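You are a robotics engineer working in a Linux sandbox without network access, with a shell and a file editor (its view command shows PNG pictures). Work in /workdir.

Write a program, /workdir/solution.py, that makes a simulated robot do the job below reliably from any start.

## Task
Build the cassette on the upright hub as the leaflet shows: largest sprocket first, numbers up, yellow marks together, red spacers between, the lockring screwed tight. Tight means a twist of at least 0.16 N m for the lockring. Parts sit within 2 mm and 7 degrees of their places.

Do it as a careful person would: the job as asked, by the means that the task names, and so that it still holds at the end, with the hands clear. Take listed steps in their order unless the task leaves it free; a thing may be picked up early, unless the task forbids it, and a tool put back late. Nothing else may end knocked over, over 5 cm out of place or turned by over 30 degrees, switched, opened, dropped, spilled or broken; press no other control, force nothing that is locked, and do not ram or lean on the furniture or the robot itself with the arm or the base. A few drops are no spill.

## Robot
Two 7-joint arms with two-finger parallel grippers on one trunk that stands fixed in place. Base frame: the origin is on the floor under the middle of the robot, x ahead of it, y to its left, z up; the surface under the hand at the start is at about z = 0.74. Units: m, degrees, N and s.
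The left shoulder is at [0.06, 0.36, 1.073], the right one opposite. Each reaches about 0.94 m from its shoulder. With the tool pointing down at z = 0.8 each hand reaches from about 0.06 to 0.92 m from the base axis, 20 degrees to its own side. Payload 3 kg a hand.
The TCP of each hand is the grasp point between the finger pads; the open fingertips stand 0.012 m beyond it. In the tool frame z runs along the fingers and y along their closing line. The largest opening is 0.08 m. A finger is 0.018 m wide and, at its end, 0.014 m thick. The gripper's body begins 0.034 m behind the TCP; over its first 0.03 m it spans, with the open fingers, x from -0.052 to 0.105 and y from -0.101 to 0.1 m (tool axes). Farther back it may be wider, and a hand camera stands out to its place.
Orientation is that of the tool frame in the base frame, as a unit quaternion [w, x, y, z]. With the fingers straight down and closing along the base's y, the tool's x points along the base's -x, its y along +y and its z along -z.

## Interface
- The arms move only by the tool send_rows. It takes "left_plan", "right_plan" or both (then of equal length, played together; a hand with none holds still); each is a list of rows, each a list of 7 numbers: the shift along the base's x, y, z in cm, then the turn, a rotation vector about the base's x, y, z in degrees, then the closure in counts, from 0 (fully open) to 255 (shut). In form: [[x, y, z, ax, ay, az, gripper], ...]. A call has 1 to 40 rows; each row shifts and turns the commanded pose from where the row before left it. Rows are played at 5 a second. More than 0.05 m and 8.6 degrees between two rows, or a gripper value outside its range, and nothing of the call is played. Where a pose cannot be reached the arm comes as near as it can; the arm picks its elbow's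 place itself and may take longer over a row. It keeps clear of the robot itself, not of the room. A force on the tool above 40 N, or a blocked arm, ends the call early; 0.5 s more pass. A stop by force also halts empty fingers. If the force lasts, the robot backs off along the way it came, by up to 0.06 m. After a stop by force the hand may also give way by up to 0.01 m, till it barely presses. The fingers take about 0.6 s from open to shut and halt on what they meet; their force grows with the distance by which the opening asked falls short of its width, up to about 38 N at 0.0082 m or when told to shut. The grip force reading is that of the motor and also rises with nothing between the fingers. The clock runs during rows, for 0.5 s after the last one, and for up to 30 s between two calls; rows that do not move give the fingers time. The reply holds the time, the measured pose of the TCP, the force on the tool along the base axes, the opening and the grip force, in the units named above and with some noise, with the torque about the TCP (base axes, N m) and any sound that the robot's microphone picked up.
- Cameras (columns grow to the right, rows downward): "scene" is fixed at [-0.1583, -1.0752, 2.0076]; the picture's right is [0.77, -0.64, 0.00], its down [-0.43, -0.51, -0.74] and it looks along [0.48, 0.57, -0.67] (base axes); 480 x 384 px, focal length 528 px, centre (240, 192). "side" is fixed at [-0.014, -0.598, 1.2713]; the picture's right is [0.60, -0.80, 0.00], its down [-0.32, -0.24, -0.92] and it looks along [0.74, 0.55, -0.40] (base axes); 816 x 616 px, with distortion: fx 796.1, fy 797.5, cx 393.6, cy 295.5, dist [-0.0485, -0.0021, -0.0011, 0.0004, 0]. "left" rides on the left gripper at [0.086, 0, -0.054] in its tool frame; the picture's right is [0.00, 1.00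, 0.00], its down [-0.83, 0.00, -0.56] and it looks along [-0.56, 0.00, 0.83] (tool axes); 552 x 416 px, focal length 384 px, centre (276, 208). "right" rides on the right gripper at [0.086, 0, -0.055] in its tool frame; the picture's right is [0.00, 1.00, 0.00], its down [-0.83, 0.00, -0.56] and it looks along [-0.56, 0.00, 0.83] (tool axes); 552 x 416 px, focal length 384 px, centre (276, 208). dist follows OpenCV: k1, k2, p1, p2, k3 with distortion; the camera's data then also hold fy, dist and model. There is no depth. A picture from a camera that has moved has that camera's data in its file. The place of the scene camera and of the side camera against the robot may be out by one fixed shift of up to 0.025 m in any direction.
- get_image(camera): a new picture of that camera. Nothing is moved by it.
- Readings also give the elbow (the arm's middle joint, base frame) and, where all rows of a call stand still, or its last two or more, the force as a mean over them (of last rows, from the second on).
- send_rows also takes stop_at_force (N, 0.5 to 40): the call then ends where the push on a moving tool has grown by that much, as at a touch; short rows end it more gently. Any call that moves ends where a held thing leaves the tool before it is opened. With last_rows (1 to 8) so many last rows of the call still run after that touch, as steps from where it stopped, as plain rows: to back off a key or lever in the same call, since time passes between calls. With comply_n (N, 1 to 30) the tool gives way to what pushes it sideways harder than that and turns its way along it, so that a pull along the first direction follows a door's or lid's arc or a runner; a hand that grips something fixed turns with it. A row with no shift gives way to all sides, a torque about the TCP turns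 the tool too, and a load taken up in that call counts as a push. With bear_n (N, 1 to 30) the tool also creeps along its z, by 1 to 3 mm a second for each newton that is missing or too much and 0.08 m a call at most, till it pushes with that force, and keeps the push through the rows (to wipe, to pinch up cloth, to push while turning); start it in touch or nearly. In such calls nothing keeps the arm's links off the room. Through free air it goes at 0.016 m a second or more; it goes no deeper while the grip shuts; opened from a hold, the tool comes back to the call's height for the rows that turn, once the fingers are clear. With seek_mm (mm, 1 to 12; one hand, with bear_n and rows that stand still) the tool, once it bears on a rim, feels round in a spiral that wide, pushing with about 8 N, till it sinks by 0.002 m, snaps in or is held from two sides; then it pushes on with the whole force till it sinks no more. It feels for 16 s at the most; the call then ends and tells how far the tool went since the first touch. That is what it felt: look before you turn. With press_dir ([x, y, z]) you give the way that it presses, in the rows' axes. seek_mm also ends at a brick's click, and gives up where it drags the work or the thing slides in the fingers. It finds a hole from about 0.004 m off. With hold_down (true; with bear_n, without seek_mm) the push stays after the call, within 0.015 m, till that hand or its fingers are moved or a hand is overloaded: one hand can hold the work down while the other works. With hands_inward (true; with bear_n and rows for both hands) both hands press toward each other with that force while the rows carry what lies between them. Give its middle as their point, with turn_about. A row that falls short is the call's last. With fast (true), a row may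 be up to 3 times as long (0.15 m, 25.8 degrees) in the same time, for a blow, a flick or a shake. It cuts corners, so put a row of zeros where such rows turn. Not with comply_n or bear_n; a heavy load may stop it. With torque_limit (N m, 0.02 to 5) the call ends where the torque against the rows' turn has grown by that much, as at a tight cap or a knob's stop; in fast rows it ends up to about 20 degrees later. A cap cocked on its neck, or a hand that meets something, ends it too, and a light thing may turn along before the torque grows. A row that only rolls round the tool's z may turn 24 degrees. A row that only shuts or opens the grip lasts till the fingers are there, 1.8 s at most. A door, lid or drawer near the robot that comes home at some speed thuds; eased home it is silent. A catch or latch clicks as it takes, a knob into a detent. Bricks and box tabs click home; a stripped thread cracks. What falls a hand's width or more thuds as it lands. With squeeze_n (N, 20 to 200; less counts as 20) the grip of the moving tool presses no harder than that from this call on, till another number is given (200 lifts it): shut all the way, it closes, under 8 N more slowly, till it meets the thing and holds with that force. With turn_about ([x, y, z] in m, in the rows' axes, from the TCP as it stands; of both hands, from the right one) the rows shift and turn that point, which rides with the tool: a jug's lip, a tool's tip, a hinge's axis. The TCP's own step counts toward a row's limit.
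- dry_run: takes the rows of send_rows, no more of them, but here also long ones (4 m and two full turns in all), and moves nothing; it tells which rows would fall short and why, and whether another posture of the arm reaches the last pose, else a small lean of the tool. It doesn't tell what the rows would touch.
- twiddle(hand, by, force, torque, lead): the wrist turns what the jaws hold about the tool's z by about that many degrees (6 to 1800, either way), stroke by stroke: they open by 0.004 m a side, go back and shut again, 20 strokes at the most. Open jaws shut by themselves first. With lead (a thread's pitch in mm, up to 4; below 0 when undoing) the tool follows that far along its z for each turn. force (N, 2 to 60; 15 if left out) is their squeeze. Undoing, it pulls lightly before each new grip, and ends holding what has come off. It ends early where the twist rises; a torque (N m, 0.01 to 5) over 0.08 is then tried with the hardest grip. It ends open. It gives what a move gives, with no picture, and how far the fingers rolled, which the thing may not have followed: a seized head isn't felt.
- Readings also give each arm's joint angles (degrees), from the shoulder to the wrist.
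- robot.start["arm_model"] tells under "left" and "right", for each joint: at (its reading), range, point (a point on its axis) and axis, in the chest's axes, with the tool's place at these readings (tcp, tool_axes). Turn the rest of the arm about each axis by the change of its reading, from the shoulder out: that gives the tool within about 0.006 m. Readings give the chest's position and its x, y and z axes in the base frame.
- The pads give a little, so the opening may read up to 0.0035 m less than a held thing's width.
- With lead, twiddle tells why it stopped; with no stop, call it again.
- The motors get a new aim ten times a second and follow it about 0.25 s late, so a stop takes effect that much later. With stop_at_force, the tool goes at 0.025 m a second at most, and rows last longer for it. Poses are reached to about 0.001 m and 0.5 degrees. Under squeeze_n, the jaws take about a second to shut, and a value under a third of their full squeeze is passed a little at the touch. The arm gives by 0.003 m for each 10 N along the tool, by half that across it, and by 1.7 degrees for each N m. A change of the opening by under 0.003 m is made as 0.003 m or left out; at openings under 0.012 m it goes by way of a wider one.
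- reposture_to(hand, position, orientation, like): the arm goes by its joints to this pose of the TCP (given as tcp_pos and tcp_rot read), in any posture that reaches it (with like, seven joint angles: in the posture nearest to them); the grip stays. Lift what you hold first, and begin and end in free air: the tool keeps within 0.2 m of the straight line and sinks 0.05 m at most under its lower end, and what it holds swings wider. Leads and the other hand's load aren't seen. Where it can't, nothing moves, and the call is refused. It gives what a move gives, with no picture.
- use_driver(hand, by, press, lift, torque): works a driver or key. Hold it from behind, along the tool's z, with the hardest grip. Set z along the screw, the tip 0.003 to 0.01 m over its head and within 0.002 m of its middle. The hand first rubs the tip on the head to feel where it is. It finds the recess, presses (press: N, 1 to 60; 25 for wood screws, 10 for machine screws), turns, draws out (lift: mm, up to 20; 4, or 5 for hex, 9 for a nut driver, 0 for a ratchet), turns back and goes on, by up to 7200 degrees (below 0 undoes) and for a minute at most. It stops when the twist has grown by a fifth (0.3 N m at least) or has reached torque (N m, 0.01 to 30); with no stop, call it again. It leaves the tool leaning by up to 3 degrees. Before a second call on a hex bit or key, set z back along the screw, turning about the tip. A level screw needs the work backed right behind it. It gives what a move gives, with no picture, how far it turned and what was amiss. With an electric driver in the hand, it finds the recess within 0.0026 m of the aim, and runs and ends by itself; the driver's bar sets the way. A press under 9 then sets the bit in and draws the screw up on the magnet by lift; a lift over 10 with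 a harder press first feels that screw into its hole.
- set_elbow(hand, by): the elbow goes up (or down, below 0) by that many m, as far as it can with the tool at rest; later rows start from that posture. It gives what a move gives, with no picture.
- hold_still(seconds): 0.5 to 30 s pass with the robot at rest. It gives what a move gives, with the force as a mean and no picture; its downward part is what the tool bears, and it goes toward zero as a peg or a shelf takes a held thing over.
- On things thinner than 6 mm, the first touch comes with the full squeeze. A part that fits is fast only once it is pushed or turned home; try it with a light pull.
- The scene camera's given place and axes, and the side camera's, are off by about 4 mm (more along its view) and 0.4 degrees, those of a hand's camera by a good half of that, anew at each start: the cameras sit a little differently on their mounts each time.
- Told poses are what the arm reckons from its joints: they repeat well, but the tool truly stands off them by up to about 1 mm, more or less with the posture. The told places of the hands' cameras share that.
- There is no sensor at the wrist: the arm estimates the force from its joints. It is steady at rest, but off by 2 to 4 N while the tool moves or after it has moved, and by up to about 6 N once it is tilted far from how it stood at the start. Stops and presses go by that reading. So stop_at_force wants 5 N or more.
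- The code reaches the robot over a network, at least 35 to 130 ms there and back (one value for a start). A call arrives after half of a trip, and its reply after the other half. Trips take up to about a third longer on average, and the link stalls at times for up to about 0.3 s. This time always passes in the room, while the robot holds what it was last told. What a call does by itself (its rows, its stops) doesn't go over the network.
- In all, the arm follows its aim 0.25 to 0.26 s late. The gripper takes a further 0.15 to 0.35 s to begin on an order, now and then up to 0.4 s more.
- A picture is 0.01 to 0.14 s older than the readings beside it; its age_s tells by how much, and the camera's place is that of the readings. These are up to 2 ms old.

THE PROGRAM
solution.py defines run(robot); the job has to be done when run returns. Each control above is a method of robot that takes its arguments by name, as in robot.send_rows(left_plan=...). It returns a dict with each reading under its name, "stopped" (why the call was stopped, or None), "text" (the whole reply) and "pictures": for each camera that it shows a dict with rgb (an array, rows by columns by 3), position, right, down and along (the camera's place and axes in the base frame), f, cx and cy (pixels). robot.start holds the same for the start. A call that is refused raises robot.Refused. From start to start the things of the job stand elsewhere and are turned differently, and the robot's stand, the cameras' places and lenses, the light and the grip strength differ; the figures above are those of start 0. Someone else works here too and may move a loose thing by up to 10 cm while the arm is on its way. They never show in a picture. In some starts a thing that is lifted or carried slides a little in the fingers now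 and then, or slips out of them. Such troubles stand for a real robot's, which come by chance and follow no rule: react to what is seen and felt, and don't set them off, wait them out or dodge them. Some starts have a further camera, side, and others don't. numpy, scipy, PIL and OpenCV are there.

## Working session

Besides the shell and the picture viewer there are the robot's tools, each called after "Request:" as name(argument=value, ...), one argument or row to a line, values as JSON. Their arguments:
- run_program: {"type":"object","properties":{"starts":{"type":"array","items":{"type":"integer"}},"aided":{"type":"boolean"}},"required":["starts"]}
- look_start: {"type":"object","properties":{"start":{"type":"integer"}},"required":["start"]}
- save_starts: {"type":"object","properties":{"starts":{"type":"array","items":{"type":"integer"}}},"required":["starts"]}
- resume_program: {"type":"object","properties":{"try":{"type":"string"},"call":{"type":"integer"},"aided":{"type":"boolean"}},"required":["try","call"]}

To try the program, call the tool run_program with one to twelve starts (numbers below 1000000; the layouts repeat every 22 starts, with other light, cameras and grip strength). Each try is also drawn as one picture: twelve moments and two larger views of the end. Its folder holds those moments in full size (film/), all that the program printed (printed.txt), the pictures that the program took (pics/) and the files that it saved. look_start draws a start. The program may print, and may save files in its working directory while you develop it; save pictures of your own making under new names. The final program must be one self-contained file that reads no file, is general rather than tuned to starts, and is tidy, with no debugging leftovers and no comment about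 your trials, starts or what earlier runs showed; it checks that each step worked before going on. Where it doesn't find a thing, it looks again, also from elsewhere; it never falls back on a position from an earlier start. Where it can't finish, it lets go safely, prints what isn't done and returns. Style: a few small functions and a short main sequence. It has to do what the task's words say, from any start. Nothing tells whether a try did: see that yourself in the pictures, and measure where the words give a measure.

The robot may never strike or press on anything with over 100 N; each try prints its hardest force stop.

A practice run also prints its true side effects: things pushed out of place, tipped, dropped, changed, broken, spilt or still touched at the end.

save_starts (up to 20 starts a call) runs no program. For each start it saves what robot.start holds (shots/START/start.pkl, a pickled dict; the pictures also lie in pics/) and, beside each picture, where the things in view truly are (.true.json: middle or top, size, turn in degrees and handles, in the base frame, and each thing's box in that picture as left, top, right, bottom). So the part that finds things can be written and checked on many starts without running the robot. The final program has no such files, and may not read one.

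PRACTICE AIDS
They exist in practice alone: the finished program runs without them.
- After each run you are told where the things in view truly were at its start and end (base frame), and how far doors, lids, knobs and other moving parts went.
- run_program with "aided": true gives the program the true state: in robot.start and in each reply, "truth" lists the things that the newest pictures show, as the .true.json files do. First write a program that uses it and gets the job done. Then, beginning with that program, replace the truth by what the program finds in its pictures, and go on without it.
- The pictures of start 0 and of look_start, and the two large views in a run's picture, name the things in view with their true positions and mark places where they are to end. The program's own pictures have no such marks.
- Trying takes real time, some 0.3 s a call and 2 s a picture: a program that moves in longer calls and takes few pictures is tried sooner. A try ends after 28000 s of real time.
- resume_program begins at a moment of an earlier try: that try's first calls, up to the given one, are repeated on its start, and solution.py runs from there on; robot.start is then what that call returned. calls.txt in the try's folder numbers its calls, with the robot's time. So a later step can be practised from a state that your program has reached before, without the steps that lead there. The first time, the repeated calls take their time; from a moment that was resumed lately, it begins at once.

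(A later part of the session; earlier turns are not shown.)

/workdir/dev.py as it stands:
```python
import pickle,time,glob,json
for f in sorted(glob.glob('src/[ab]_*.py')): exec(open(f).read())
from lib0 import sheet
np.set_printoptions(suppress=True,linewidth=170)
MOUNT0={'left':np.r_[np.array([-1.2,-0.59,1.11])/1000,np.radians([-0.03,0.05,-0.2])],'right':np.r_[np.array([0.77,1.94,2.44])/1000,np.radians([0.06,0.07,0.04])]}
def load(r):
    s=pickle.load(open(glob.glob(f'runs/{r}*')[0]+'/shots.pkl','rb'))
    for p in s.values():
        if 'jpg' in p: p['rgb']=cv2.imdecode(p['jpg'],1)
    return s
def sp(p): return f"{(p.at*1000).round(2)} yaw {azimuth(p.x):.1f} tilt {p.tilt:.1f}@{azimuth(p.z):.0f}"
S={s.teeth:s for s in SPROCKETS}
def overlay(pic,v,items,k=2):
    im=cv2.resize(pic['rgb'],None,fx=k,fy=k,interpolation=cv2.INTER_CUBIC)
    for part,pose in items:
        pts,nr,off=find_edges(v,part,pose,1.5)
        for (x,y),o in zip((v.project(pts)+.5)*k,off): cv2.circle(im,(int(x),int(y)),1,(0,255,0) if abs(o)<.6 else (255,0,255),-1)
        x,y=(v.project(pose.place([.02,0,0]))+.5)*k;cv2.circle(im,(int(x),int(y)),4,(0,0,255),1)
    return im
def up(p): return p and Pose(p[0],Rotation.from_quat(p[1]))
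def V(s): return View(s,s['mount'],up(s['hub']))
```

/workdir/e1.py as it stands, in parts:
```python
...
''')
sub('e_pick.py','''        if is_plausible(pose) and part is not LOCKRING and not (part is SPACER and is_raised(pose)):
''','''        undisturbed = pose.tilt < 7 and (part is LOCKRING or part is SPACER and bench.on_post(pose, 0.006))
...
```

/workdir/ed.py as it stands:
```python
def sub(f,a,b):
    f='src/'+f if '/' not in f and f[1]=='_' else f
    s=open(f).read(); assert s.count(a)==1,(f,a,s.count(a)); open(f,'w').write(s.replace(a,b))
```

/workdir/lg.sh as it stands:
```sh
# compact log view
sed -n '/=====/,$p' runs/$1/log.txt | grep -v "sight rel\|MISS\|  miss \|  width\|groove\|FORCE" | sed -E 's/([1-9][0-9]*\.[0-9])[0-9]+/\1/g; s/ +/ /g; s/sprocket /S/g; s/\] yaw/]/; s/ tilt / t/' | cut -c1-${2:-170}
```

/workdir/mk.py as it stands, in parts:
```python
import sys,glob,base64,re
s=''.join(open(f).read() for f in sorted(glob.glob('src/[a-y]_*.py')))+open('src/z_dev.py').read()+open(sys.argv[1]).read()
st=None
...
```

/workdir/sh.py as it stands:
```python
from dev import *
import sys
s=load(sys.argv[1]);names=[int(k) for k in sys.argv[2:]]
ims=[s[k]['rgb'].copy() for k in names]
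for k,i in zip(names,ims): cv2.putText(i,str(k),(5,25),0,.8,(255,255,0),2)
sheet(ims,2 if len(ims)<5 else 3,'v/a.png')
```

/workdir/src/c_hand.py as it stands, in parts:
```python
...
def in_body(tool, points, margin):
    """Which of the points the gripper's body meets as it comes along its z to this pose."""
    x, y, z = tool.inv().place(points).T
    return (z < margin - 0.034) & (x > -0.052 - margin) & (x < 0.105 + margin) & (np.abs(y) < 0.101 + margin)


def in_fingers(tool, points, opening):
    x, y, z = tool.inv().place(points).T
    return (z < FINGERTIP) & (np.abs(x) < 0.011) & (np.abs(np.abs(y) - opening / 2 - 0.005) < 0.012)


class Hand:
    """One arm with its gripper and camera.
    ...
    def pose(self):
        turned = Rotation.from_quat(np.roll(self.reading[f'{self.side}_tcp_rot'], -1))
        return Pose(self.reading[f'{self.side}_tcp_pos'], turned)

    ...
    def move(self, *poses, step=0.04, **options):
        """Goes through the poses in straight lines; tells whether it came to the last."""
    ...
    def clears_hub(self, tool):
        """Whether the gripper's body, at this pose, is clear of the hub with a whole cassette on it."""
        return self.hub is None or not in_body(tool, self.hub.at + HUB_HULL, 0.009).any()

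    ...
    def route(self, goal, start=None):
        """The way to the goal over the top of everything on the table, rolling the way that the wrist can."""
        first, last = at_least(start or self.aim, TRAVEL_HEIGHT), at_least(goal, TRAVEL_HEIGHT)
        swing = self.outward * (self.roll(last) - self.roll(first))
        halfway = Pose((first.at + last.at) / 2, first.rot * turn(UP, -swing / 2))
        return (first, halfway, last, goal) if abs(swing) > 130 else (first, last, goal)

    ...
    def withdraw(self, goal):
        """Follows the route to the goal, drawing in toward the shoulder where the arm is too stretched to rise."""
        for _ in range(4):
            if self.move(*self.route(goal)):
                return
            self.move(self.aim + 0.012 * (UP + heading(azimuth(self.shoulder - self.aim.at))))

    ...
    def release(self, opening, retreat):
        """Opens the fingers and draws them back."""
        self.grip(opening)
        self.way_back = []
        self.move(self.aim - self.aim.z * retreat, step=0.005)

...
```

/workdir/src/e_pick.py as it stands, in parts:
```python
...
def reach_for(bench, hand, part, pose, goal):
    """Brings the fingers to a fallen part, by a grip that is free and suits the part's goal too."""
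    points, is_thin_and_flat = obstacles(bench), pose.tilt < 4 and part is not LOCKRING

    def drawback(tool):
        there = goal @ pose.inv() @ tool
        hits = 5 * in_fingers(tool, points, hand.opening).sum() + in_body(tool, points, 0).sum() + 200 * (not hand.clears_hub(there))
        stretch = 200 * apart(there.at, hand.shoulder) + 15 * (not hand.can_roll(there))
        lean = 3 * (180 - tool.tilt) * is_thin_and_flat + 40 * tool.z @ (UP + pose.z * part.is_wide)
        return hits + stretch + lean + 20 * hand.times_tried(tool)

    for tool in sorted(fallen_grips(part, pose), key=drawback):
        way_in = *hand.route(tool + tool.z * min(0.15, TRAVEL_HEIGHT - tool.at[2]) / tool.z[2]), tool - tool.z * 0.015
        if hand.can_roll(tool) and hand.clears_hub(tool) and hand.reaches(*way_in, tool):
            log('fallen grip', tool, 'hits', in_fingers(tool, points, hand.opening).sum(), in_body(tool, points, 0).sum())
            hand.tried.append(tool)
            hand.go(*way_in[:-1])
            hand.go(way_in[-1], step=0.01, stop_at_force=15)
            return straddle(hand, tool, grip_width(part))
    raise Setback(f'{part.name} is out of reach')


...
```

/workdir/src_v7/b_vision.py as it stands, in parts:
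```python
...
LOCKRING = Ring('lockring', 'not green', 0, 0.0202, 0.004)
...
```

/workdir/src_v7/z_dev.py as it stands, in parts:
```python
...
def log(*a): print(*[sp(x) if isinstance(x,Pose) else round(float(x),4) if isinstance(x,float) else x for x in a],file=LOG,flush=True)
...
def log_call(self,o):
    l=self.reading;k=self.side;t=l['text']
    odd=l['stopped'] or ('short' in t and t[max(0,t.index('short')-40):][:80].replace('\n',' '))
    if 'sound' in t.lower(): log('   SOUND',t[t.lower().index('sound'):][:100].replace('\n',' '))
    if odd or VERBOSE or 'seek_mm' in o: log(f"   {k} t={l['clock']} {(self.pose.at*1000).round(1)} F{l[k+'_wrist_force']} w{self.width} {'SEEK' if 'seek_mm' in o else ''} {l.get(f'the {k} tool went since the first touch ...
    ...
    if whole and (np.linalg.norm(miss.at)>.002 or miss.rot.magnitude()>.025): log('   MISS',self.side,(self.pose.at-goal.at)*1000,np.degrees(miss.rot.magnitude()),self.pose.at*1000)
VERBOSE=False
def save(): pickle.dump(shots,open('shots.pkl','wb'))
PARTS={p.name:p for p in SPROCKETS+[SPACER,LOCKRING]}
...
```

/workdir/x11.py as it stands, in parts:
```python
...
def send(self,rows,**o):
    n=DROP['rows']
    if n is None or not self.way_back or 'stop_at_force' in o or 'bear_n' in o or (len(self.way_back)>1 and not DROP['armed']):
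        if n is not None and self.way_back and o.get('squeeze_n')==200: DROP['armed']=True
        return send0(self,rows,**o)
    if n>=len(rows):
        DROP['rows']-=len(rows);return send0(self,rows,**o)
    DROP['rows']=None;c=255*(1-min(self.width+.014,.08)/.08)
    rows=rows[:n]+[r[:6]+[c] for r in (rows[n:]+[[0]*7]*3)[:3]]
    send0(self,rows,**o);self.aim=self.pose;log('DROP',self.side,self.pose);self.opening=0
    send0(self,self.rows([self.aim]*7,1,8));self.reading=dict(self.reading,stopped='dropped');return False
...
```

```bash
cd /workdir; sh lg.sh 047_start10 130 | sed -n '/\[248\]/,/\[284\]/p' | cut -c1-130; sh lg.sh 047_start10 130 | sed -n '/\[300\]/,$p' | grep -v "^fallen" | cut -c1-110 | head -50
```

```text
[248]SEAT S14 [ 0.08 -0.27 0.01] 0.6 t0.5 -145 0.6
===== spacer [642.2 516.1 778.8] -0.0 t0.9@-109
 left t=2209.9 [601.3 519.4 908.4] F[4.3, 0.1, 1.5] w0.0696 stopped in row 11 (left hand): the arm was blocked
 left t=2212.6 [618.1 517.2 937.1] F[2.9, -1.6, 0.0] w0.0696 stopped in row 7 (left hand): the arm was blocked
[249]inspect spacer [642.7 517.0 780.7] 0.0 t1.4@53 1.0 
grip spacer side 0 lean 6.0
 left t=2219.0 [641.1 517.7 877.8] F[0.5, -0.7, -0.3] w0.0567 stopped in row 10 (left hand): the arm was blocked
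SETBACK stopped in row 10 (left hand): the arm was blocked; the commanded pose is now the measured one
[250][251] left t=2220.0 [641.2 517.1 879.3] F[0.8, -0.9, -0.4] w0.0567 stopped in row 2 (left hand): the arm was blocked
[252][253][254][255][256][257][258][259]survey missing [] ['lockring [649.2 170.8 748.3] -0.0 t4.2@-79']
===== spacer [644.0 513.6 780.6] 0.0 t2.1@-172
 left t=2269.2 [603.3 515.6 904.9] F[4.1, -1.5, 2.4] w0.0567 stopped in row 12 (left hand): the arm was blocked
 left t=2271.3 [619.5 515. 890.3] F[2.8, -1.5, 0.3] w0.0567 stopped in row 8 (left hand): the arm was blocked
 left t=2272.3 [619.6 514.2 892.8] F[2.0, -0.8, 0.2] w0.0567 stopped in row 2 (left hand): the arm was blocked
[260]inspect spacer [642.8 516.7 780.4] -0.0 t0.9@-136 1.0 
grip spacer side 0 lean 6.0
 left t=2279.4 [641.9 516.8 871.4] F[1.1, -0.3, 0.8] w0.0567 stopped in row 8 (left hand): the arm was blocked
SETBACK stopped in row 8 (left hand): the arm was blocked; the commanded pose is now the measured one
[263][264][265][266][267][268][269][270]survey missing [] ['lockring [648.2 171.4 748.3] 0.2 t6.8@91']
===== spacer [642.3 515.9 779.3] -0.0 t1.0@-120
 left t=2326.3 [601.9 517.9 912.5] F[3.4, -0.9, 1.0] w0.0567 stopped in row 11 (left hand): the arm was blocked (forearm on someth
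 left t=2328.1 [618.6 515.6 944.2] F[2.7, -0.7, 2.7] w0.0567 stopped in row 7 (left hand): the arm was blocked
 left t=2329.1 [617.8 515.1 945.1] F[3.4, -0.9, 2.1] w0.0567 stopped in row 2 (left hand): the arm was blocked
 left t=2330.4 [639.1 515.4 970.3] F[2.8, -0.7, 1.6] w0.0567 stopped in row 4 (left hand): the arm was blocked
[271]inspect spacer [643.4 517.0 779.5] -0.0 t1.5@-136 0.925 
grip spacer side 0 lean 6.0
 left t=2338.3 [642.7 516. 922.2] F[2.5, -0.5, 0.3] w0.0567 stopped in row 8 (left hand): the arm was blocked
SETBACK stopped in row 8 (left hand): the arm was blocked; the commanded pose is now the measured one
[272][273][274][275][276][277][278][279][280][281]survey missing [] ['lockring [648.4 171.5 748.3] 0.3 t7.2@103']
===== spacer [641.8 516.2 778.2] -0.0 t1.5@-114
grip spacer side 0 lean 0.0
[282]take spacer [642.9 516.1 778.3] 180.0 t1.5@-168 0.7583
 gripped 0.0403
DROP left [643.3 515.8 816.4] -0.0 t179.7@45
SLIP [643.4 515.8 816.4] -0.0 t179.7@45
GAVE UP spacer the left hand did not finish its move
===== S12 [740.2 517.3 779.6] 179.2 t0.4@149
[283]inspect S12 [740.5 518.1 777.0] 179.2 t0.7@-84 0.9948 [108.3]
grip S12 side 6 lean 0.0
[284]take S12 [740.8 517.8 776.9] 179.1 t0.2@-117 1.0
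[300]inspect S12 [792.0 187.4 743.6] -176.0 t1.0@19 1.0 [63.8]
[301]inspect S12 [799.2 187.3 744.2 ] -174.4 t1.5@70 1.0 [60.8]
[302]inspect S12 [801.1 187.3 743.7] -174.0 t0.5@164 1.0 [56.6]
SETBACK S12 does not come to lie where it can be taken
[303][304][305][306][307][308][309][310][311][312]survey missing [] ['S12 [810.5 191.7 746.3] -173.8 t0.9@-118
===== S12 [810.5 191.7 746.3] -173.8 t0.9@-118
[313]inspect S12 [809.8 188.1 744.1] -173.7 t1.3@115 1.0 [58.2]
[314]inspect S12 [819.2 188.8 743.7] -173.8 t0.6@12 1.0 [58.0]
[315]inspect S12 [830.8 190.0 744.1] -176.1 t0.5@-22 1.0 [70.2]
[316]inspect S12 [841.2 190.9 744.3] -179.2 t0.5@-6 1.0 [54.4]
 gripped 0.0528 0.0539
 left t=2789.2 [618.7 46.3 755.9] F[1.0, -0.1, 1.5] w0.043 stopped in row 14 (left hand): the held thing left 
SLIP [618.7 46.3 755.9] -179.7 t180.0@0
 set down [-0.67 -0.09 -5.8]
[317]inspect S12 [614.0 43.9 745.0] -107.7 t1.0@-44 0.8438 [94.2]
grip S12 side 126 lean -0.0
[318]take S12 [613.4 43.8 745.0] -107.8 t0.4@32 0.7182
 gripped 0.0532
 reached [-0.31 0.72 -1.8] 0.1 t0.3@-27 release -0.0067
 reached [-0.12 -0.25 -4.2] -0.3 t0.2@16 release -0.0067
[323]SEAT S12 [ 0.49 -0.63 1.9] -0.2 t1.4 174 0.36
 pressed -0.2484
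[324]SEAT S12 [ 1.5 -0.97 7.6 ] -0.4 t9.1 161 0.32
 pressed -0.2484
[325]SEAT S12 [ 2.7 -1.0 9.7] -0.1 t8.5 161 0.32
 pressed -0.2484
[326]SEAT S12 [-0.29 -0.42 0.2 ] 0.4 t1.2 22 0.41
 pressed -0.0484
SETBACK S12 does not lie on its seat
[327][328][329][330][331][332][333][334][335][336]survey missing ['S12'] ['lockring [647.9 171.5 748.3] 0.1 t3
 suspect S12 [611.9 8.7 739.0] 4.6 t26.1@-91
[337]inspect S12 [632.4 13.9 753.2] 36.3 t19.2@-63 0.2957 [0.32]
[338]inspect S12 [635.3 7.5 743.4 ] 60.2 t56.1@133 0.3495 [51.1]
[339]inspect S12 [617.0 9.2 737.5] -36.3 t68.8@-157 0.4245 [0.]
[340]inspect S12 [610.1 42.8 733.6] -5.7 t22.9@172 0.5094 [0.]
 suspect S12 [708.6 115.2 756.6] 2.0 t32.7@-102
[341]inspect S12 [738.5 100.5 796.5 ] -10.2 t58.8@-10 0.2745 [0.]
[342]inspect S12 [724.5 104.5 777.6] 15.7 t26.4@91 0.2264 [0.]
[343]inspect S12 [745.0 114.2 754.9] 0.9 t3.4@-89 0.1688 [0.]
[344]SEAT S12 [ 0.66 -0.52 3.0] 0.1 t4.0 160 0.37
[345]astray [-3.8 27.6 -7.5] 162.5 t13.2@58 0.3556
GAVE UP S12 S12 was not found
 pressed 1.3
===== lockring [647.9 171.5 748.3] 0.1 t3.2@119
grip lockring side 136 lean -0.0
[346]take lockring [650.9 169.2 748.3] -179.8 t4.1@-56 0.8
 gripped 0.0388
SETBACK lockring is not between the fingers
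[347][348][349][350][351][352][353][354][355][356]survey missing [] ['lockring [650.2 171.2 748.2] -0.1 t3.4@-
===== lockring [650.2 171.2 748.2] -0.1 t3.4@-76
```

```bash
cd /workdir; grep -l "blocked" runs/0[2-4]*/log.txt | while read f; do echo $f $(grep -c "was blocked" $f) $(grep -m1 "was blocked" $f | cut -c1-70); done; python sh.py 047_start10 176 250 295 296 300 175
```

```text
runs/047_start10/log.txt 20 left t=1610.0 [599.3 502.7 978. ] F[2.7, -1.6, 1.0] w0.0798 stopp
```

View /workdir/v/a.png

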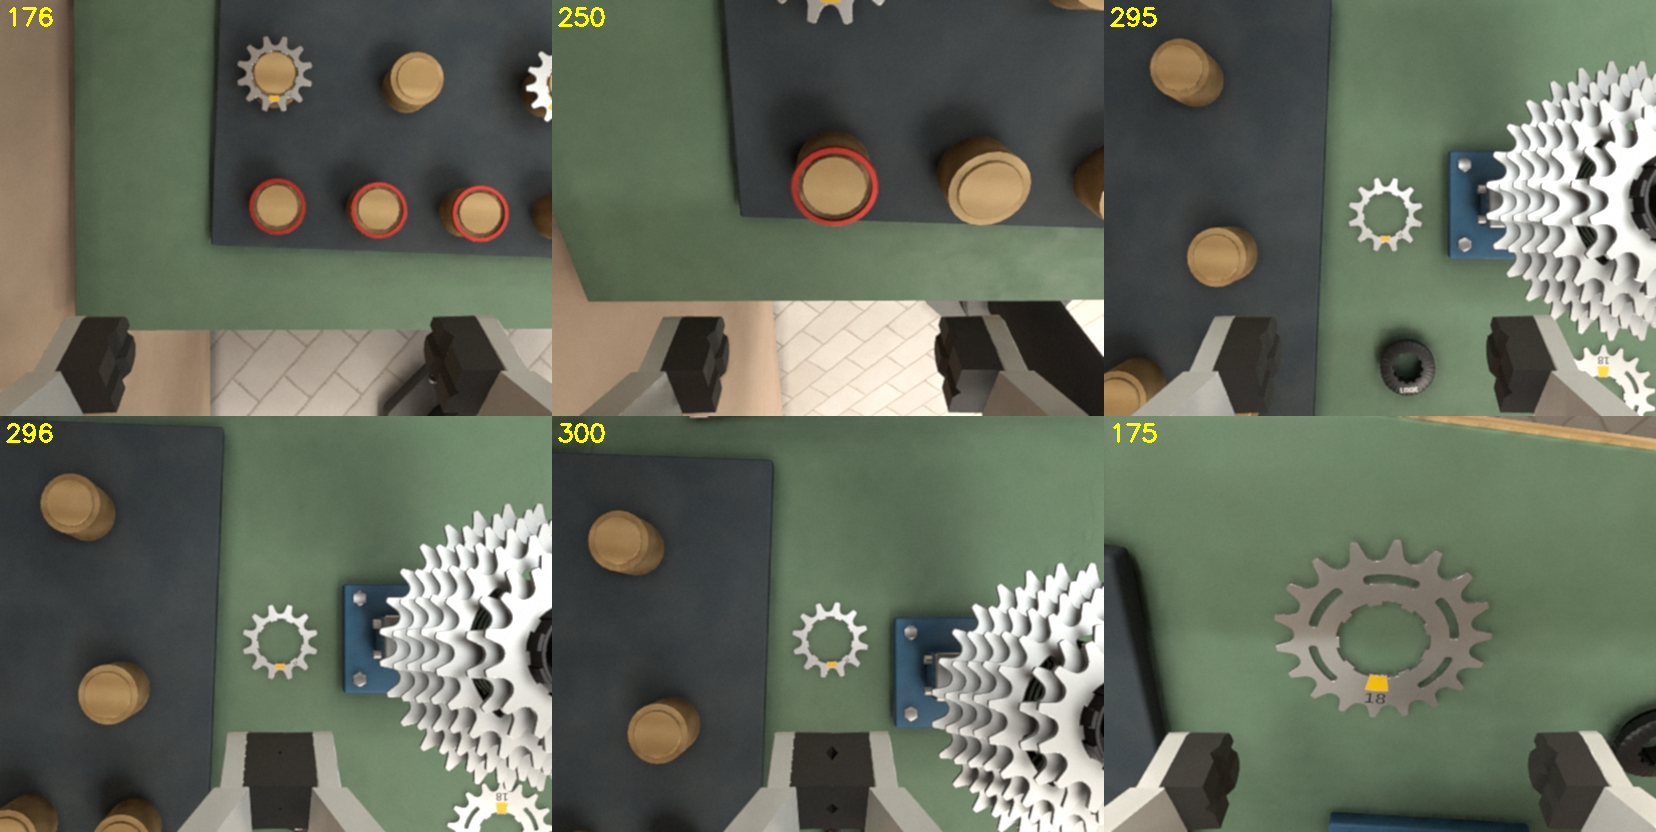

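```bash
cd /workdir; sed -n '/\[295\]/,/\[298\]/p' runs/047_start10/log.txt | cut -c1-150; grep -m3 "forearm\|blocked (" runs/047_start10/log.txt | cut -c1-250; head -c 1500 runs/047_start10/calls.txt; ls runs/047_start10
```

```text
[295]inspect sprocket 12 [761.08 187.69 744.02] yaw 179.8 tilt 0.4@-118 0.9948 [54.65]
fallen grip [761.82 185.25 752.93] yaw 106.9 tilt 164.0@-73 hits 0 30
  miss [0.08 0.55 1.57]
   left t=2487.3 [768.8 186.  754.5] F[1.1, -0.1, 2.7] w0.0   stopped in row 4 (left hand): FORCE
[296]inspect sprocket 12 [766.04 187.16 743.93] yaw -179.7 tilt 0.4@-106 0.9948 [60.13]
fallen grip [766.35 184.63 752.84] yaw 97.0 tilt 164.0@-83 hits 0 35
  miss [-0.15 -0.13  1.56]
   left t=2511.0 [777.1 185.5 757.5] F[1.3, -1.3, 2.2] w0.0046   stopped in row 4 (left hand): the force on the tool passed its limit at 40 N (the rea
   left t=2511.6 [776.  185.7 754.5] F[2.0, -0.8, 1.4] w0.0   stopped in row 1 (left hand): the force on the tool passed its limit at 40 N (the readin
[297]inspect sprocket 12 [774.93 187.34 743.57] yaw -178.5 tilt 0.5@76 1.0 [64.45]
fallen grip [775.3  184.81 752.48] yaw 98.2 tilt 164.0@-82 hits 0 34
   MISS left [0.5  0.39 1.92] 0.1451 [775.8 185.2 754.4]
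  miss [0.5  0.39 1.92]
   left t=2533.8 [778.7 185.1 754.3] F[0.5, 0.0, 6.0] w0.0003   stopped in row 3 (left hand): FORCE
[298]inspect sprocket 12 [778.83 187.25 744.38] yaw -177.9 tilt 0.8@104 1.0 [55.32]
   left t=1610.0 [599.3 502.7 978. ] F[2.7, -1.6, 1.0] w0.0798   stopped in row 9 (left hand): the arm was blocked (forearm on something outside)
   left t=2326.3 [601.9 517.9 912.5] F[3.4, -0.9, 1.0] w0.0567   stopped in row 11 (left hand): the arm was blocked (forearm on something outside)
1 4.8 s send_rows
2 9.6 s send_rows
3 9.7 s dry_run
4 12.4 s send_rows
5 12.5 s get_image
6 12.6 s dry_run
7 14.6 s send_rows
8 14.7 s get_image
9 14.8 s dry_run
10 17.0 s send_rows
11 17.1 s get_image
12 17.2 s dry_run
13 19.4 s send_rows
14 19.5 s get_image
15 22.9 s send_rows
16 23.0 s dry_run
17 25.8 s send_rows
18 25.9 s get_image
19 26.0 s dry_run
20 27.9 s send_rows
21 28.0 s get_image
22 28.1 s dry_run
23 30.3 s send_rows
24 30.4 s get_image
25 30.5 s dry_run
26 32.7 s send_rows
27 32.8 s get_image
28 36.2 s send_rows
29 66.2 s dry_run
30 69.0 s send_rows
31 69.1 s get_image
32 69.2 s dry_run
33 72.4 s send_rows
34 72.5 s get_image
35 72.6 s dry_run
36 76.4 s send_rows
37 76.5 s get_image
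38 76.6 s dry_run
39 80.4 s send_rows
40 80.4 s get_image
41 80.5 s dry_run
42 83.7 s send_rows
43 83.8 s get_image
44 83.9 s dry_run
45 86.9 s send_rows
46 87.0 s get_image
47 87.1 s dry_run
48 87.2 s dry_run
49 90.2 s send_rows
50 90.2 s get_image
51 90.4 s dry_run
52 94.3 s send_rows
53 94.4 s get_image
54 94.7 s dry_run
55 98.4 s send_rows
56 98.5 s get_image
57 98.6 s dry_run
58 101.6 s send_rows
59 101.6 s get_image
60 101.8 s dry_run
61 105.3 s send_rows
62 105.4 s get_image
63 105.5 s dry_run
64 108.3 s send_rows
65 108.4 s get_image
66 108.5 s dry_run
67 113.7 s send_rows
68 113.8 s get_image
69 116.8 s send_rows
70 116.9 s dry_run
71 119.9 s send_rows
72 119.9 s get_image
73 120.0 s dry_run
74 123.2 s send_rows
75 123.3 s get_image
76 123.5 s dry_run
77 127.3 s send_rows
78calls.txt
film
film.png
log.txt
pics
printed.txt
shots.pkl
solution.py
```

View /workdir/runs/047_start10/film.png

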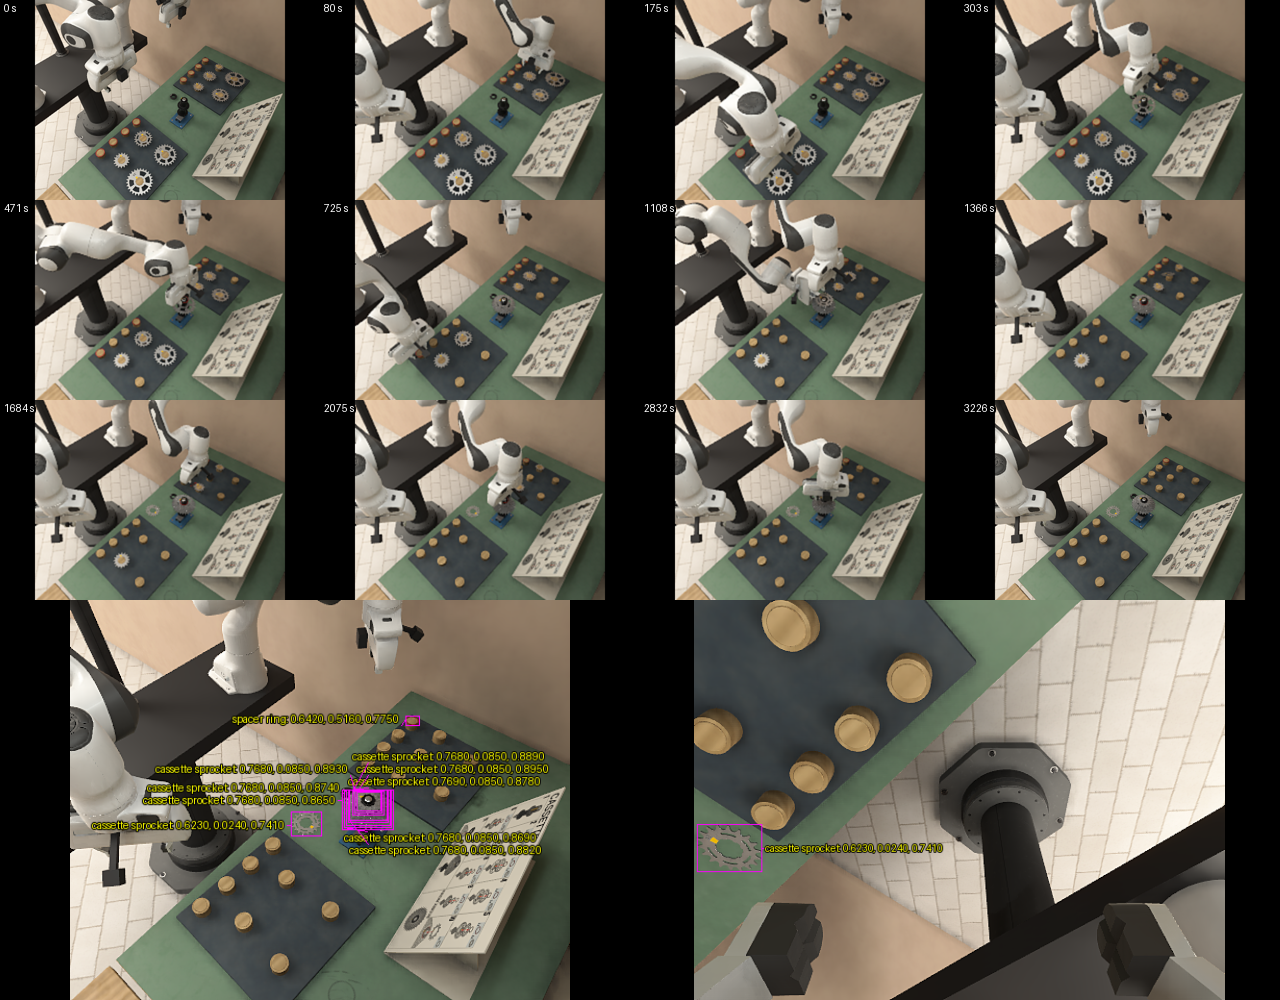

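```bash
cd /workdir; cat kin.py; ls shots | head -30; ls runs/047_start10/film
```

```text
from dev import *
exec(open('src/c_hand.py').read())
st=pickle.load(open('shots/0/start.pkl','rb'))
AM=st['arm_model'];CH=np.array([0,0,1.073])
def fk(side,q):
    m=AM[side];T=Pose(CH);pts=[]
    for a,p,ax,qq in zip(m['at'],m['point'],m['axis'],q):
        pts.append(T.place(p));T=T@Pose([0,0,0]).turned(np.array(ax)/np.linalg.norm(ax),qq-a,np.array(p))
    return T@Pose(m['tcp'],Rotation.from_matrix(np.array(m['tool_axes']).T)),np.array(pts)
def ik(side,goal,q0,fix=None):
    lo,hi=np.array(AM[side]['range']).T
    def f(q):
        T,_=fk(side,q);e=goal.inv()@T
        return np.r_[e.at*1000,e.rot.as_rotvec()*300,[] if fix is None else [(q[fix[0]]-fix[1])]]
    r=least_squares(f,np.clip(q0,lo+1,hi-1),bounds=(lo,hi));return r.x,np.abs(r.fun).max()
class R: start=st
L,Rt=Hand(R,'left'),Hand(R,'right')
if __name__=='__main__':
    for side,q in(('left',[86.1,95.7,-63.9,91.1,76.3,-27.6,-71.4]),('right',[88.1,99.0,-67.7,99.0,64.3,-25.6,-53.8])):
        T,p=fk(side,q);print(T.at.round(3),'elbow',p[3].round(3),'wrist',p[4].round(3))
    rng=np.random.default_rng(0)
    for h,y in((L,-.065),(L,.085),(Rt,-.085)):
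      for A in(-20,-10,0,10,20):
        goal=Pose([.768,y,.89]-heading(A*h.outward)*.05,h.edgewise(A*h.outward,0));out=[]
        for k in range(25):
            lo,hi=np.array(AM[h.side]['range']).T
            q,e=ik(h.side,goal,rng.uniform(lo,hi))
            if e<.05:
                T,p=fk(h.side,q);out.append((round(p[4][2],3),p[3].round(2).tolist(),q.round().tolist()))
        print(h.side,y,A,len(out))
        for o in sorted(out,reverse=True)[::4][:5]:print('   ',*o)
0
1
10
11
12
13
14
15
16
17
18
19
2
3
4
5
6
7
8
9
00_0s.png
01_80s.png
02_175s.png
03_303s.png
04_471s.png
05_725s.png
06_1108s.png
07_1366s.png
08_1684s.png
09_2075s.png
10_2832s.png
11_3226s.png
```

```bash
cd /workdir; cat dev.py | head -40; python - <<'E'
from dev import *
s=load('047_start10');v=V(s[176])
def back(px,z):
    d=v.axes@np.r_[(np.array(px)-v.middle)/v.focal,1];return v.at+d*(z-v.at[2])/d[2]
print(back((75,200),.74),back((75,320),.74),back((210,380),0))
E
```

```text
import pickle,time,glob,json
for f in sorted(glob.glob('src/[ab]_*.py')): exec(open(f).read())
from lib0 import sheet
np.set_printoptions(suppress=True,linewidth=170)
MOUNT0={'left':np.r_[np.array([-1.2,-0.59,1.11])/1000,np.radians([-0.03,0.05,-0.2])],'right':np.r_[np.array([0.77,1.94,2.44])/1000,np.radians([0.06,0.07,0.04])]}
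def load(r):
    s=pickle.load(open(glob.glob(f'runs/{r}*')[0]+'/shots.pkl','rb'))
    for p in s.values():
        if 'jpg' in p: p['rgb']=cv2.imdecode(p['jpg'],1)
    return s
def sp(p): return f"{(p.at*1000).round(2)} yaw {azimuth(p.x):.1f} tilt {p.tilt:.1f}@{azimuth(p.z):.0f}"
S={s.teeth:s for s in SPROCKETS}
def overlay(pic,v,items,k=2):
    im=cv2.resize(pic['rgb'],None,fx=k,fy=k,interpolation=cv2.INTER_CUBIC)
    for part,pose in items:
        pts,nr,off=find_edges(v,part,pose,1.5)
        for (x,y),o in zip((v.project(pts)+.5)*k,off): cv2.circle(im,(int(x),int(y)),1,(0,255,0) if abs(o)<.6 else (255,0,255),-1)
        x,y=(v.project(pose.place([.02,0,0]))+.5)*k;cv2.circle(im,(int(x),int(y)),4,(0,0,255),1)
    return im
def up(p): return p and Pose(p[0],Rotation.from_quat(p[1]))
def V(s): return View(s,s['mount'],up(s['hub']))
[0.64690302 0.68523035 0.74      ] [0.54676991 0.68490063 0.74      ] [0.16348666 0.69916496 0.        ]
```

```bash
cd /workdir; python - <<'E'
from ed import sub
sub('z_dev.py',"""    l=self.reading;k=self.side;t=l['text']
""","""    l=self.reading;k=self.side;t=l['text']
    if k=='left' and l['left_elbow'][1]>ELBOW[0]: ELBOW[:]=l['left_elbow'][1],l['left_elbow'],self.pose.at.round(3)
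""")
sub('z_dev.py',"VERBOSE=False\n","""VERBOSE=False;ELBOW=[0]
park0=Hand.park
def park(self):
    park0(self)
    if self.side=='left': log('   ELBOW',*ELBOW[1:],'home',self.reading['left_elbow'],np.subtract(self.reading['left_joint angles'],self.home_joints).round());ELBOW[:]=[0]
Hand.park=park
""")
sub('c_hand.py',"""        \"\"\"Follows the route to the goal, drawing in toward the shoulder where the arm is too stretched to rise.\"\"\"
        for _ in range(4):
            if self.move(*self.route(goal)):
                return
""","""        \"\"\"Follows the route to the goal; it lets go of what holds it back, and draws in where too stretched to rise.\"\"\"
        for _ in range(4):
            if self.move(*self.route(goal)):
                return
            if self.reading['stopped'] and self.width > self.opening + 0.01:
                self.release(self.width + 0.008, 0)
""")
sub('e_pick.py',"pose.tilt < 4 and part is not LOCKRING\n","pose.tilt < 4 and part is not LOCKRING and hand.opening > 0\n")
sub('e_pick.py',"hits = 5 * in_fingers(tool, points, hand.opening).sum() + in_body(tool, points, 0).sum() + 200 * (not hand.clears_hub(there))","hits = 5 * (in_fingers(tool, points, hand.opening) | in_body(tool, points, 0)).sum() + 200 * (not hand.clears_hub(there))")
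sub('./x11.py',"if n is None or not self.way_back or","if n is None or not self.way_back or self.opening>0 or")
E
sed -i 's/|FORCE"/|FORCE\\|ELBOW"/' lg.sh; cat lg.sh l2.sh; python mk.py x5.py
```

```text
# compact log view
sed -n '/=====/,$p' runs/$1/log.txt | grep -v "sight rel\|MISS\|  miss \|  width\|groove\|FORCE\|ELBOW" | sed -E 's/([1-9][0-9]*\.[0-9])[0-9]+/\1/g; s/ +/ /g; s/sprocket /S/g; s/\] yaw/]/; s/ tilt / t/' | cut -c1-${2:-170}
sh lg.sh $1 ${2:-150} | grep -v "None\|SEAT.* 0.0[0-9]*$" | sed -E 's/(\[[0-9]+\]){6,}/[..]/; s/\[.lockring \[[^]]*\][^]]*\]$//; s/([0-9]{2,})\.[0-9]*/\1/g; s/ +/ /g; s/ \]/]/; s/\[ /[/' | awk '{k=$0; sub(/^(\[[0-9]+\])+/,"",k); k=substr(k,1,14); if (k!=p) print; p=k}'
```

Request:
run_program(
  starts=[32,33,34,35],
)

```text
start 32: the program ran to its end; ended at 1577 s after 965 calls; force stops 0; side effects: none; picture: runs/048_start32/film.png
truly, at the start (base frame, m): cassette sprocket middle [0.859, 0.485, 0.775], turned -71.0 degrees; cassette sprocket middle [0.853, 0.325, 0.775], turned -71.0 degrees; cassette sprocket middle [0.735, 0.517, 0.775], turned -91.0 degrees; cassette sprocket middle [0.731, 0.411, 0.775], turned -107.0 degrees; cassette sprocket middle [0.726, 0.3, 0.775], turned -123.0 degrees; spacer ring middle [0.637, 0.516, 0.775], turned -92.0 degrees; spacer ring middle [0.634, 0.441, 0.775], turned -92.0 degrees; spacer ring middle [0.631, 0.366, 0.775], turned -92.0 degrees; spacer ring middle [0.628, 0.291, 0.775], turned -92.0 degrees; cassette sprocket middle [0.837, -0.139, 0.775], turned -101.0 degrees; cassette sprocket middle [0.828, -0.299, 0.775], turned -100.0 degrees; cassette sprocket middle [0.705, -0.142, 0.775], turned -125.0 degrees; cassette sprocket middle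 [0.704, -0.282, 0.775], turned -125.0 degrees; spacer ring middle [0.616, -0.094, 0.775], turned -93.0 degrees; spacer ring middle [0.612, -0.169, 0.775], turned -93.0 degrees; spacer ring middle [0.608, -0.244, 0.775], turned -93.0 degrees
truly, at the end (base frame, m): cassette sprocket middle [0.768, 0.085, 0.865], turned -90.0 degrees; cassette sprocket middle [0.768, 0.085, 0.878], turned -91.0 degrees; cassette sprocket middle [0.768, 0.085, 0.899], turned -90.0 degrees; cassette sprocket middle [0.768, 0.085, 0.886], turned -91.0 degrees; cassette sprocket middle [0.768, 0.085, 0.894], turned -91.0 degrees; spacer ring middle [0.768, 0.085, 0.897], turned -102.0 degrees; spacer ring middle [0.768, 0.085, 0.892], turned -97.0 degrees; spacer ring middle [0.768, 0.085, 0.884], turned -97.0 degrees; spacer ring middle [0.768, 0.085, 0.888], turned -72.0 degrees; cassette sprocket middle [0.768, 0.085, 0.874], turned -90.0 degrees; cassette sprocket middle [0.768, 0.085, 0.869], turned -91.0 degrees; cassette sprocket middle [0.768, 0.085, 0.882], turned -90.0 degrees; cassette sprocket middle [0.768, 0.085, 0.89], turned -91.0 degrees; spacer ring middle [0.768, 0.085, 0.871], turned -92.0 degrees; spacer ring middle [0.768, 0.085, 0.867], turned -91.0 degrees; spacer ring middle [0.768, 0.085, 0.876], turned -90.0 degrees
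Trying again: the lockring does not stand on the thread

start 33: the program ran to its end; ended at 1564 s after 791 calls; force stops 0; side effects: none; picture: runs/048_start33/film.png
truly, at the start (base frame, m): cassette sprocket middle [0.846, 0.373, 0.775], turned -67.0 degrees; cassette sprocket middle [0.85, 0.213, 0.775], turned -67.0 degrees; cassette sprocket middle [0.721, 0.398, 0.775], turned -88.0 degrees; cassette sprocket middle [0.723, 0.292, 0.775], turned -104.0 degrees; cassette sprocket middle [0.726, 0.18, 0.775], turned -120.0 degrees; spacer ring middle [0.623, 0.39, 0.775], turned -89.0 degrees; spacer ring middle [0.625, 0.315, 0.775], turned -89.0 degrees; spacer ring middle [0.626, 0.24, 0.775], turned -89.0 degrees; spacer ring middle [0.628, 0.165, 0.775], turned -89.0 degrees; cassette sprocket middle [0.867, -0.188, 0.775], turned -99.0 degrees; cassette sprocket middle [0.865, -0.348, 0.775], turned -97.0 degrees; cassette sprocket middle [0.736, -0.196, 0.775], turned -123.0 degrees; cassette sprocket middle [0.74, -0.336, 0.775], turned -122.0 degrees; spacer ring middle [0.644, -0.153, 0.775], turned -91.0 degrees; spacer ring middle [0.643, -0.228, 0.775], turned -91.0 degrees; spacer ring middle [0.642, -0.303, 0.775], turned -91.0 degrees
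truly, at the end (base frame, m): cassette sprocket middle [0.768, -0.015, 0.865], turned -90.0 degrees; cassette sprocket middle [0.768, -0.015, 0.878], turned -90.0 degrees; cassette sprocket middle [0.768, -0.015, 0.899], turned -90.0 degrees; cassette sprocket middle [0.768, -0.015, 0.886], turned -90.0 degrees; cassette sprocket middle [0.768, -0.015, 0.894], turned -90.0 degrees; spacer ring middle [0.768, -0.015, 0.871], turned -91.0 degrees; spacer ring middle [0.768, -0.015, 0.867], turned -90.0 degrees; spacer ring middle [0.768, -0.015, 0.88], turned -88.0 degrees; spacer ring middle [0.768, -0.015, 0.876], turned -87.0 degrees; cassette sprocket middle [0.768, -0.015, 0.874], turned -89.0 degrees; cassette sprocket middle [0.768, -0.015, 0.869], turned -90.0 degrees; cassette sprocket middle [0.768, -0.015, 0.882], turned -89.0 degrees; cassette sprocket middle [0.768, -0.015, 0.89], turned -89.0 degrees; spacer ring middle [0.768, -0.015, 0.897], turned -91.0 degrees; spacer ring middle [0.768, -0.015, 0.888], turned -90.0 degrees; spacer ring middle [0.768, -0.015, 0.892], turned -91.0 degrees

start 34: the program ran to its end; ended at 1534 s after 837 calls; force stops 0; side effects: none; picture: runs/048_start34/film.png
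truly, at the start (base frame, m): cassette sprocket middle [0.828, 0.416, 0.775], turned -70.0 degrees; cassette sprocket middle [0.825, 0.256, 0.775], turned -69.0 degrees; cassette sprocket middle [0.703, 0.446, 0.775], turned -90.0 degrees; cassette sprocket middle [0.702, 0.34, 0.775], turned -106.0 degrees; cassette sprocket middle [0.7, 0.228, 0.775], turned -122.0 degrees; spacer ring middle [0.605, 0.442, 0.775], turned -91.0 degrees; spacer ring middle [0.604, 0.367, 0.775], turned -91.0 degrees; spacer ring middle [0.603, 0.292, 0.775], turned -91.0 degrees; spacer ring middle [0.602, 0.217, 0.775], turned -91.0 degrees; cassette sprocket middle [0.868, -0.203, 0.775], turned -100.0 degrees; cassette sprocket middle [0.864, -0.363, 0.775], turned -98.0 degrees; cassette sprocket middle [0.737, -0.209, 0.775], turned -123.0 degrees; cassette sprocket middle [0.739, -0.35, 0.775], turned -123.0 degrees; spacer ring middle [0.646, -0.164, 0.775], turned -92.0 degrees; spacer ring middle [0.644, -0.239, 0.775], turned -92.0 degrees; spacer ring middle [0.642, -0.314, 0.775], turned -92.0 degrees
truly, at the end (base frame, m): cassette sprocket middle [0.768, 0.035, 0.865], turned -90.0 degrees; cassette sprocket middle [0.768, 0.035, 0.878], turned -91.0 degrees; cassette sprocket middle [0.768, 0.035, 0.899], turned -90.0 degrees; cassette sprocket middle [0.768, 0.035, 0.886], turned -90.0 degrees; cassette sprocket middle [0.768, 0.035, 0.894], turned -90.0 degrees; spacer ring middle [0.768, 0.035, 0.892], turned -90.0 degrees; spacer ring middle [0.768, 0.035, 0.884], turned -90.0 degrees; spacer ring middle [0.768, 0.035, 0.888], turned -90.0 degrees; spacer ring middle [0.768, 0.035, 0.897], turned -90.0 degrees; cassette sprocket middle [0.768, 0.035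, 0.874], turned -91.0 degrees; cassette sprocket middle [0.768, 0.035, 0.869], turned -89.0 degrees; cassette sprocket middle [0.768, 0.035, 0.882], turned -89.0 degrees; cassette sprocket middle [0.768, 0.035, 0.89], turned -89.0 degrees; spacer ring middle [0.768, 0.035, 0.876], turned -98.0 degrees; spacer ring middle [0.768, 0.035, 0.867], turned -103.0 degrees; spacer ring middle [0.768, 0.035, 0.88], turned -90.0 degrees

start 35: the program ran to its end; ended at 1502 s after 808 calls; force stops 0; side effects: none; picture: runs/048_start35/film.png
truly, at the start (base frame, m): cassette sprocket middle [0.857, 0.369, 0.775], turned -69.0 degrees; cassette sprocket middle [0.857, 0.209, 0.775], turned -68.0 degrees; cassette sprocket middle [0.732, 0.397, 0.775], turned -89.0 degrees; cassette sprocket middle [0.732, 0.291, 0.775], turned -105.0 degrees; cassette sprocket middle [0.732, 0.179, 0.775], turned -121.0 degrees; spacer ring middle [0.634, 0.392, 0.775], turned -90.0 degrees; spacer ring middle [0.634, 0.317, 0.775], turned -90.0 degrees; spacer ring middle [0.634, 0.242, 0.775], turned -90.0 degrees; spacer ring middle [0.634, 0.167, 0.775], turned -90.0 degrees; cassette sprocket middle [0.829, -0.192, 0.775], turned -97.0 degrees; cassette sprocket middle [0.833, -0.352, 0.775], turned -95.0 degrees; cassette sprocket middle [0.699, -0.205, 0.775], turned -121.0 degrees; cassette sprocket middle [0.707, -0.345, 0.775], turned -120.0 degrees; spacer ring middle [0.606, -0.164, 0.775], turned -89.0 degrees; spacer ring middle [0.607, -0.239, 0.775], turned -89.0 degrees; spacer ring middle [0.609, -0.314, 0.775], turned -89.0 degrees
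truly, at the end (base frame, m): cassette sprocket middle [0.768, -0.015, 0.865], turned -91.0 degrees; cassette sprocket middle [0.768, -0.015, 0.878], turned -90.0 degrees; cassette sprocket middle [0.768, -0.015, 0.899], turned -90.0 degrees; cassette sprocket middle [0.768, -0.015, 0.886], turned -90.0 degrees; cassette sprocket middle [0.768, -0.015, 0.894], turned -90.0 degrees; spacer ring middle [0.768, -0.015, 0.876], turned -85.0 degrees; spacer ring middle [0.768, -0.015, 0.867], turned -89.0 degrees; spacer ring middle [0.768, -0.015, 0.871], turned -72.0 degrees; spacer ring middle [0.768, -0.015, 0.88], turned -83.0 degrees; cassette sprocket middle [0.768, -0.015, 0.874], turned -89.0 degrees; cassette sprocket middle [0.768, -0.015, 0.869], turned -89.0 degrees; cassette sprocket middle [0.768, -0.015, 0.882], turned -89.0 degrees; cassette sprocket middle [0.768, -0.015, 0.89], turned -90.0 degrees; spacer ring middle [0.768, -0.015, 0.892], turned -88.0 degrees; spacer ring middle [0.768, -0.015, 0.888], turned -84.0 degrees; spacer ring middle [0.768, -0.015, 0.897], turned -90.0 degrees
```

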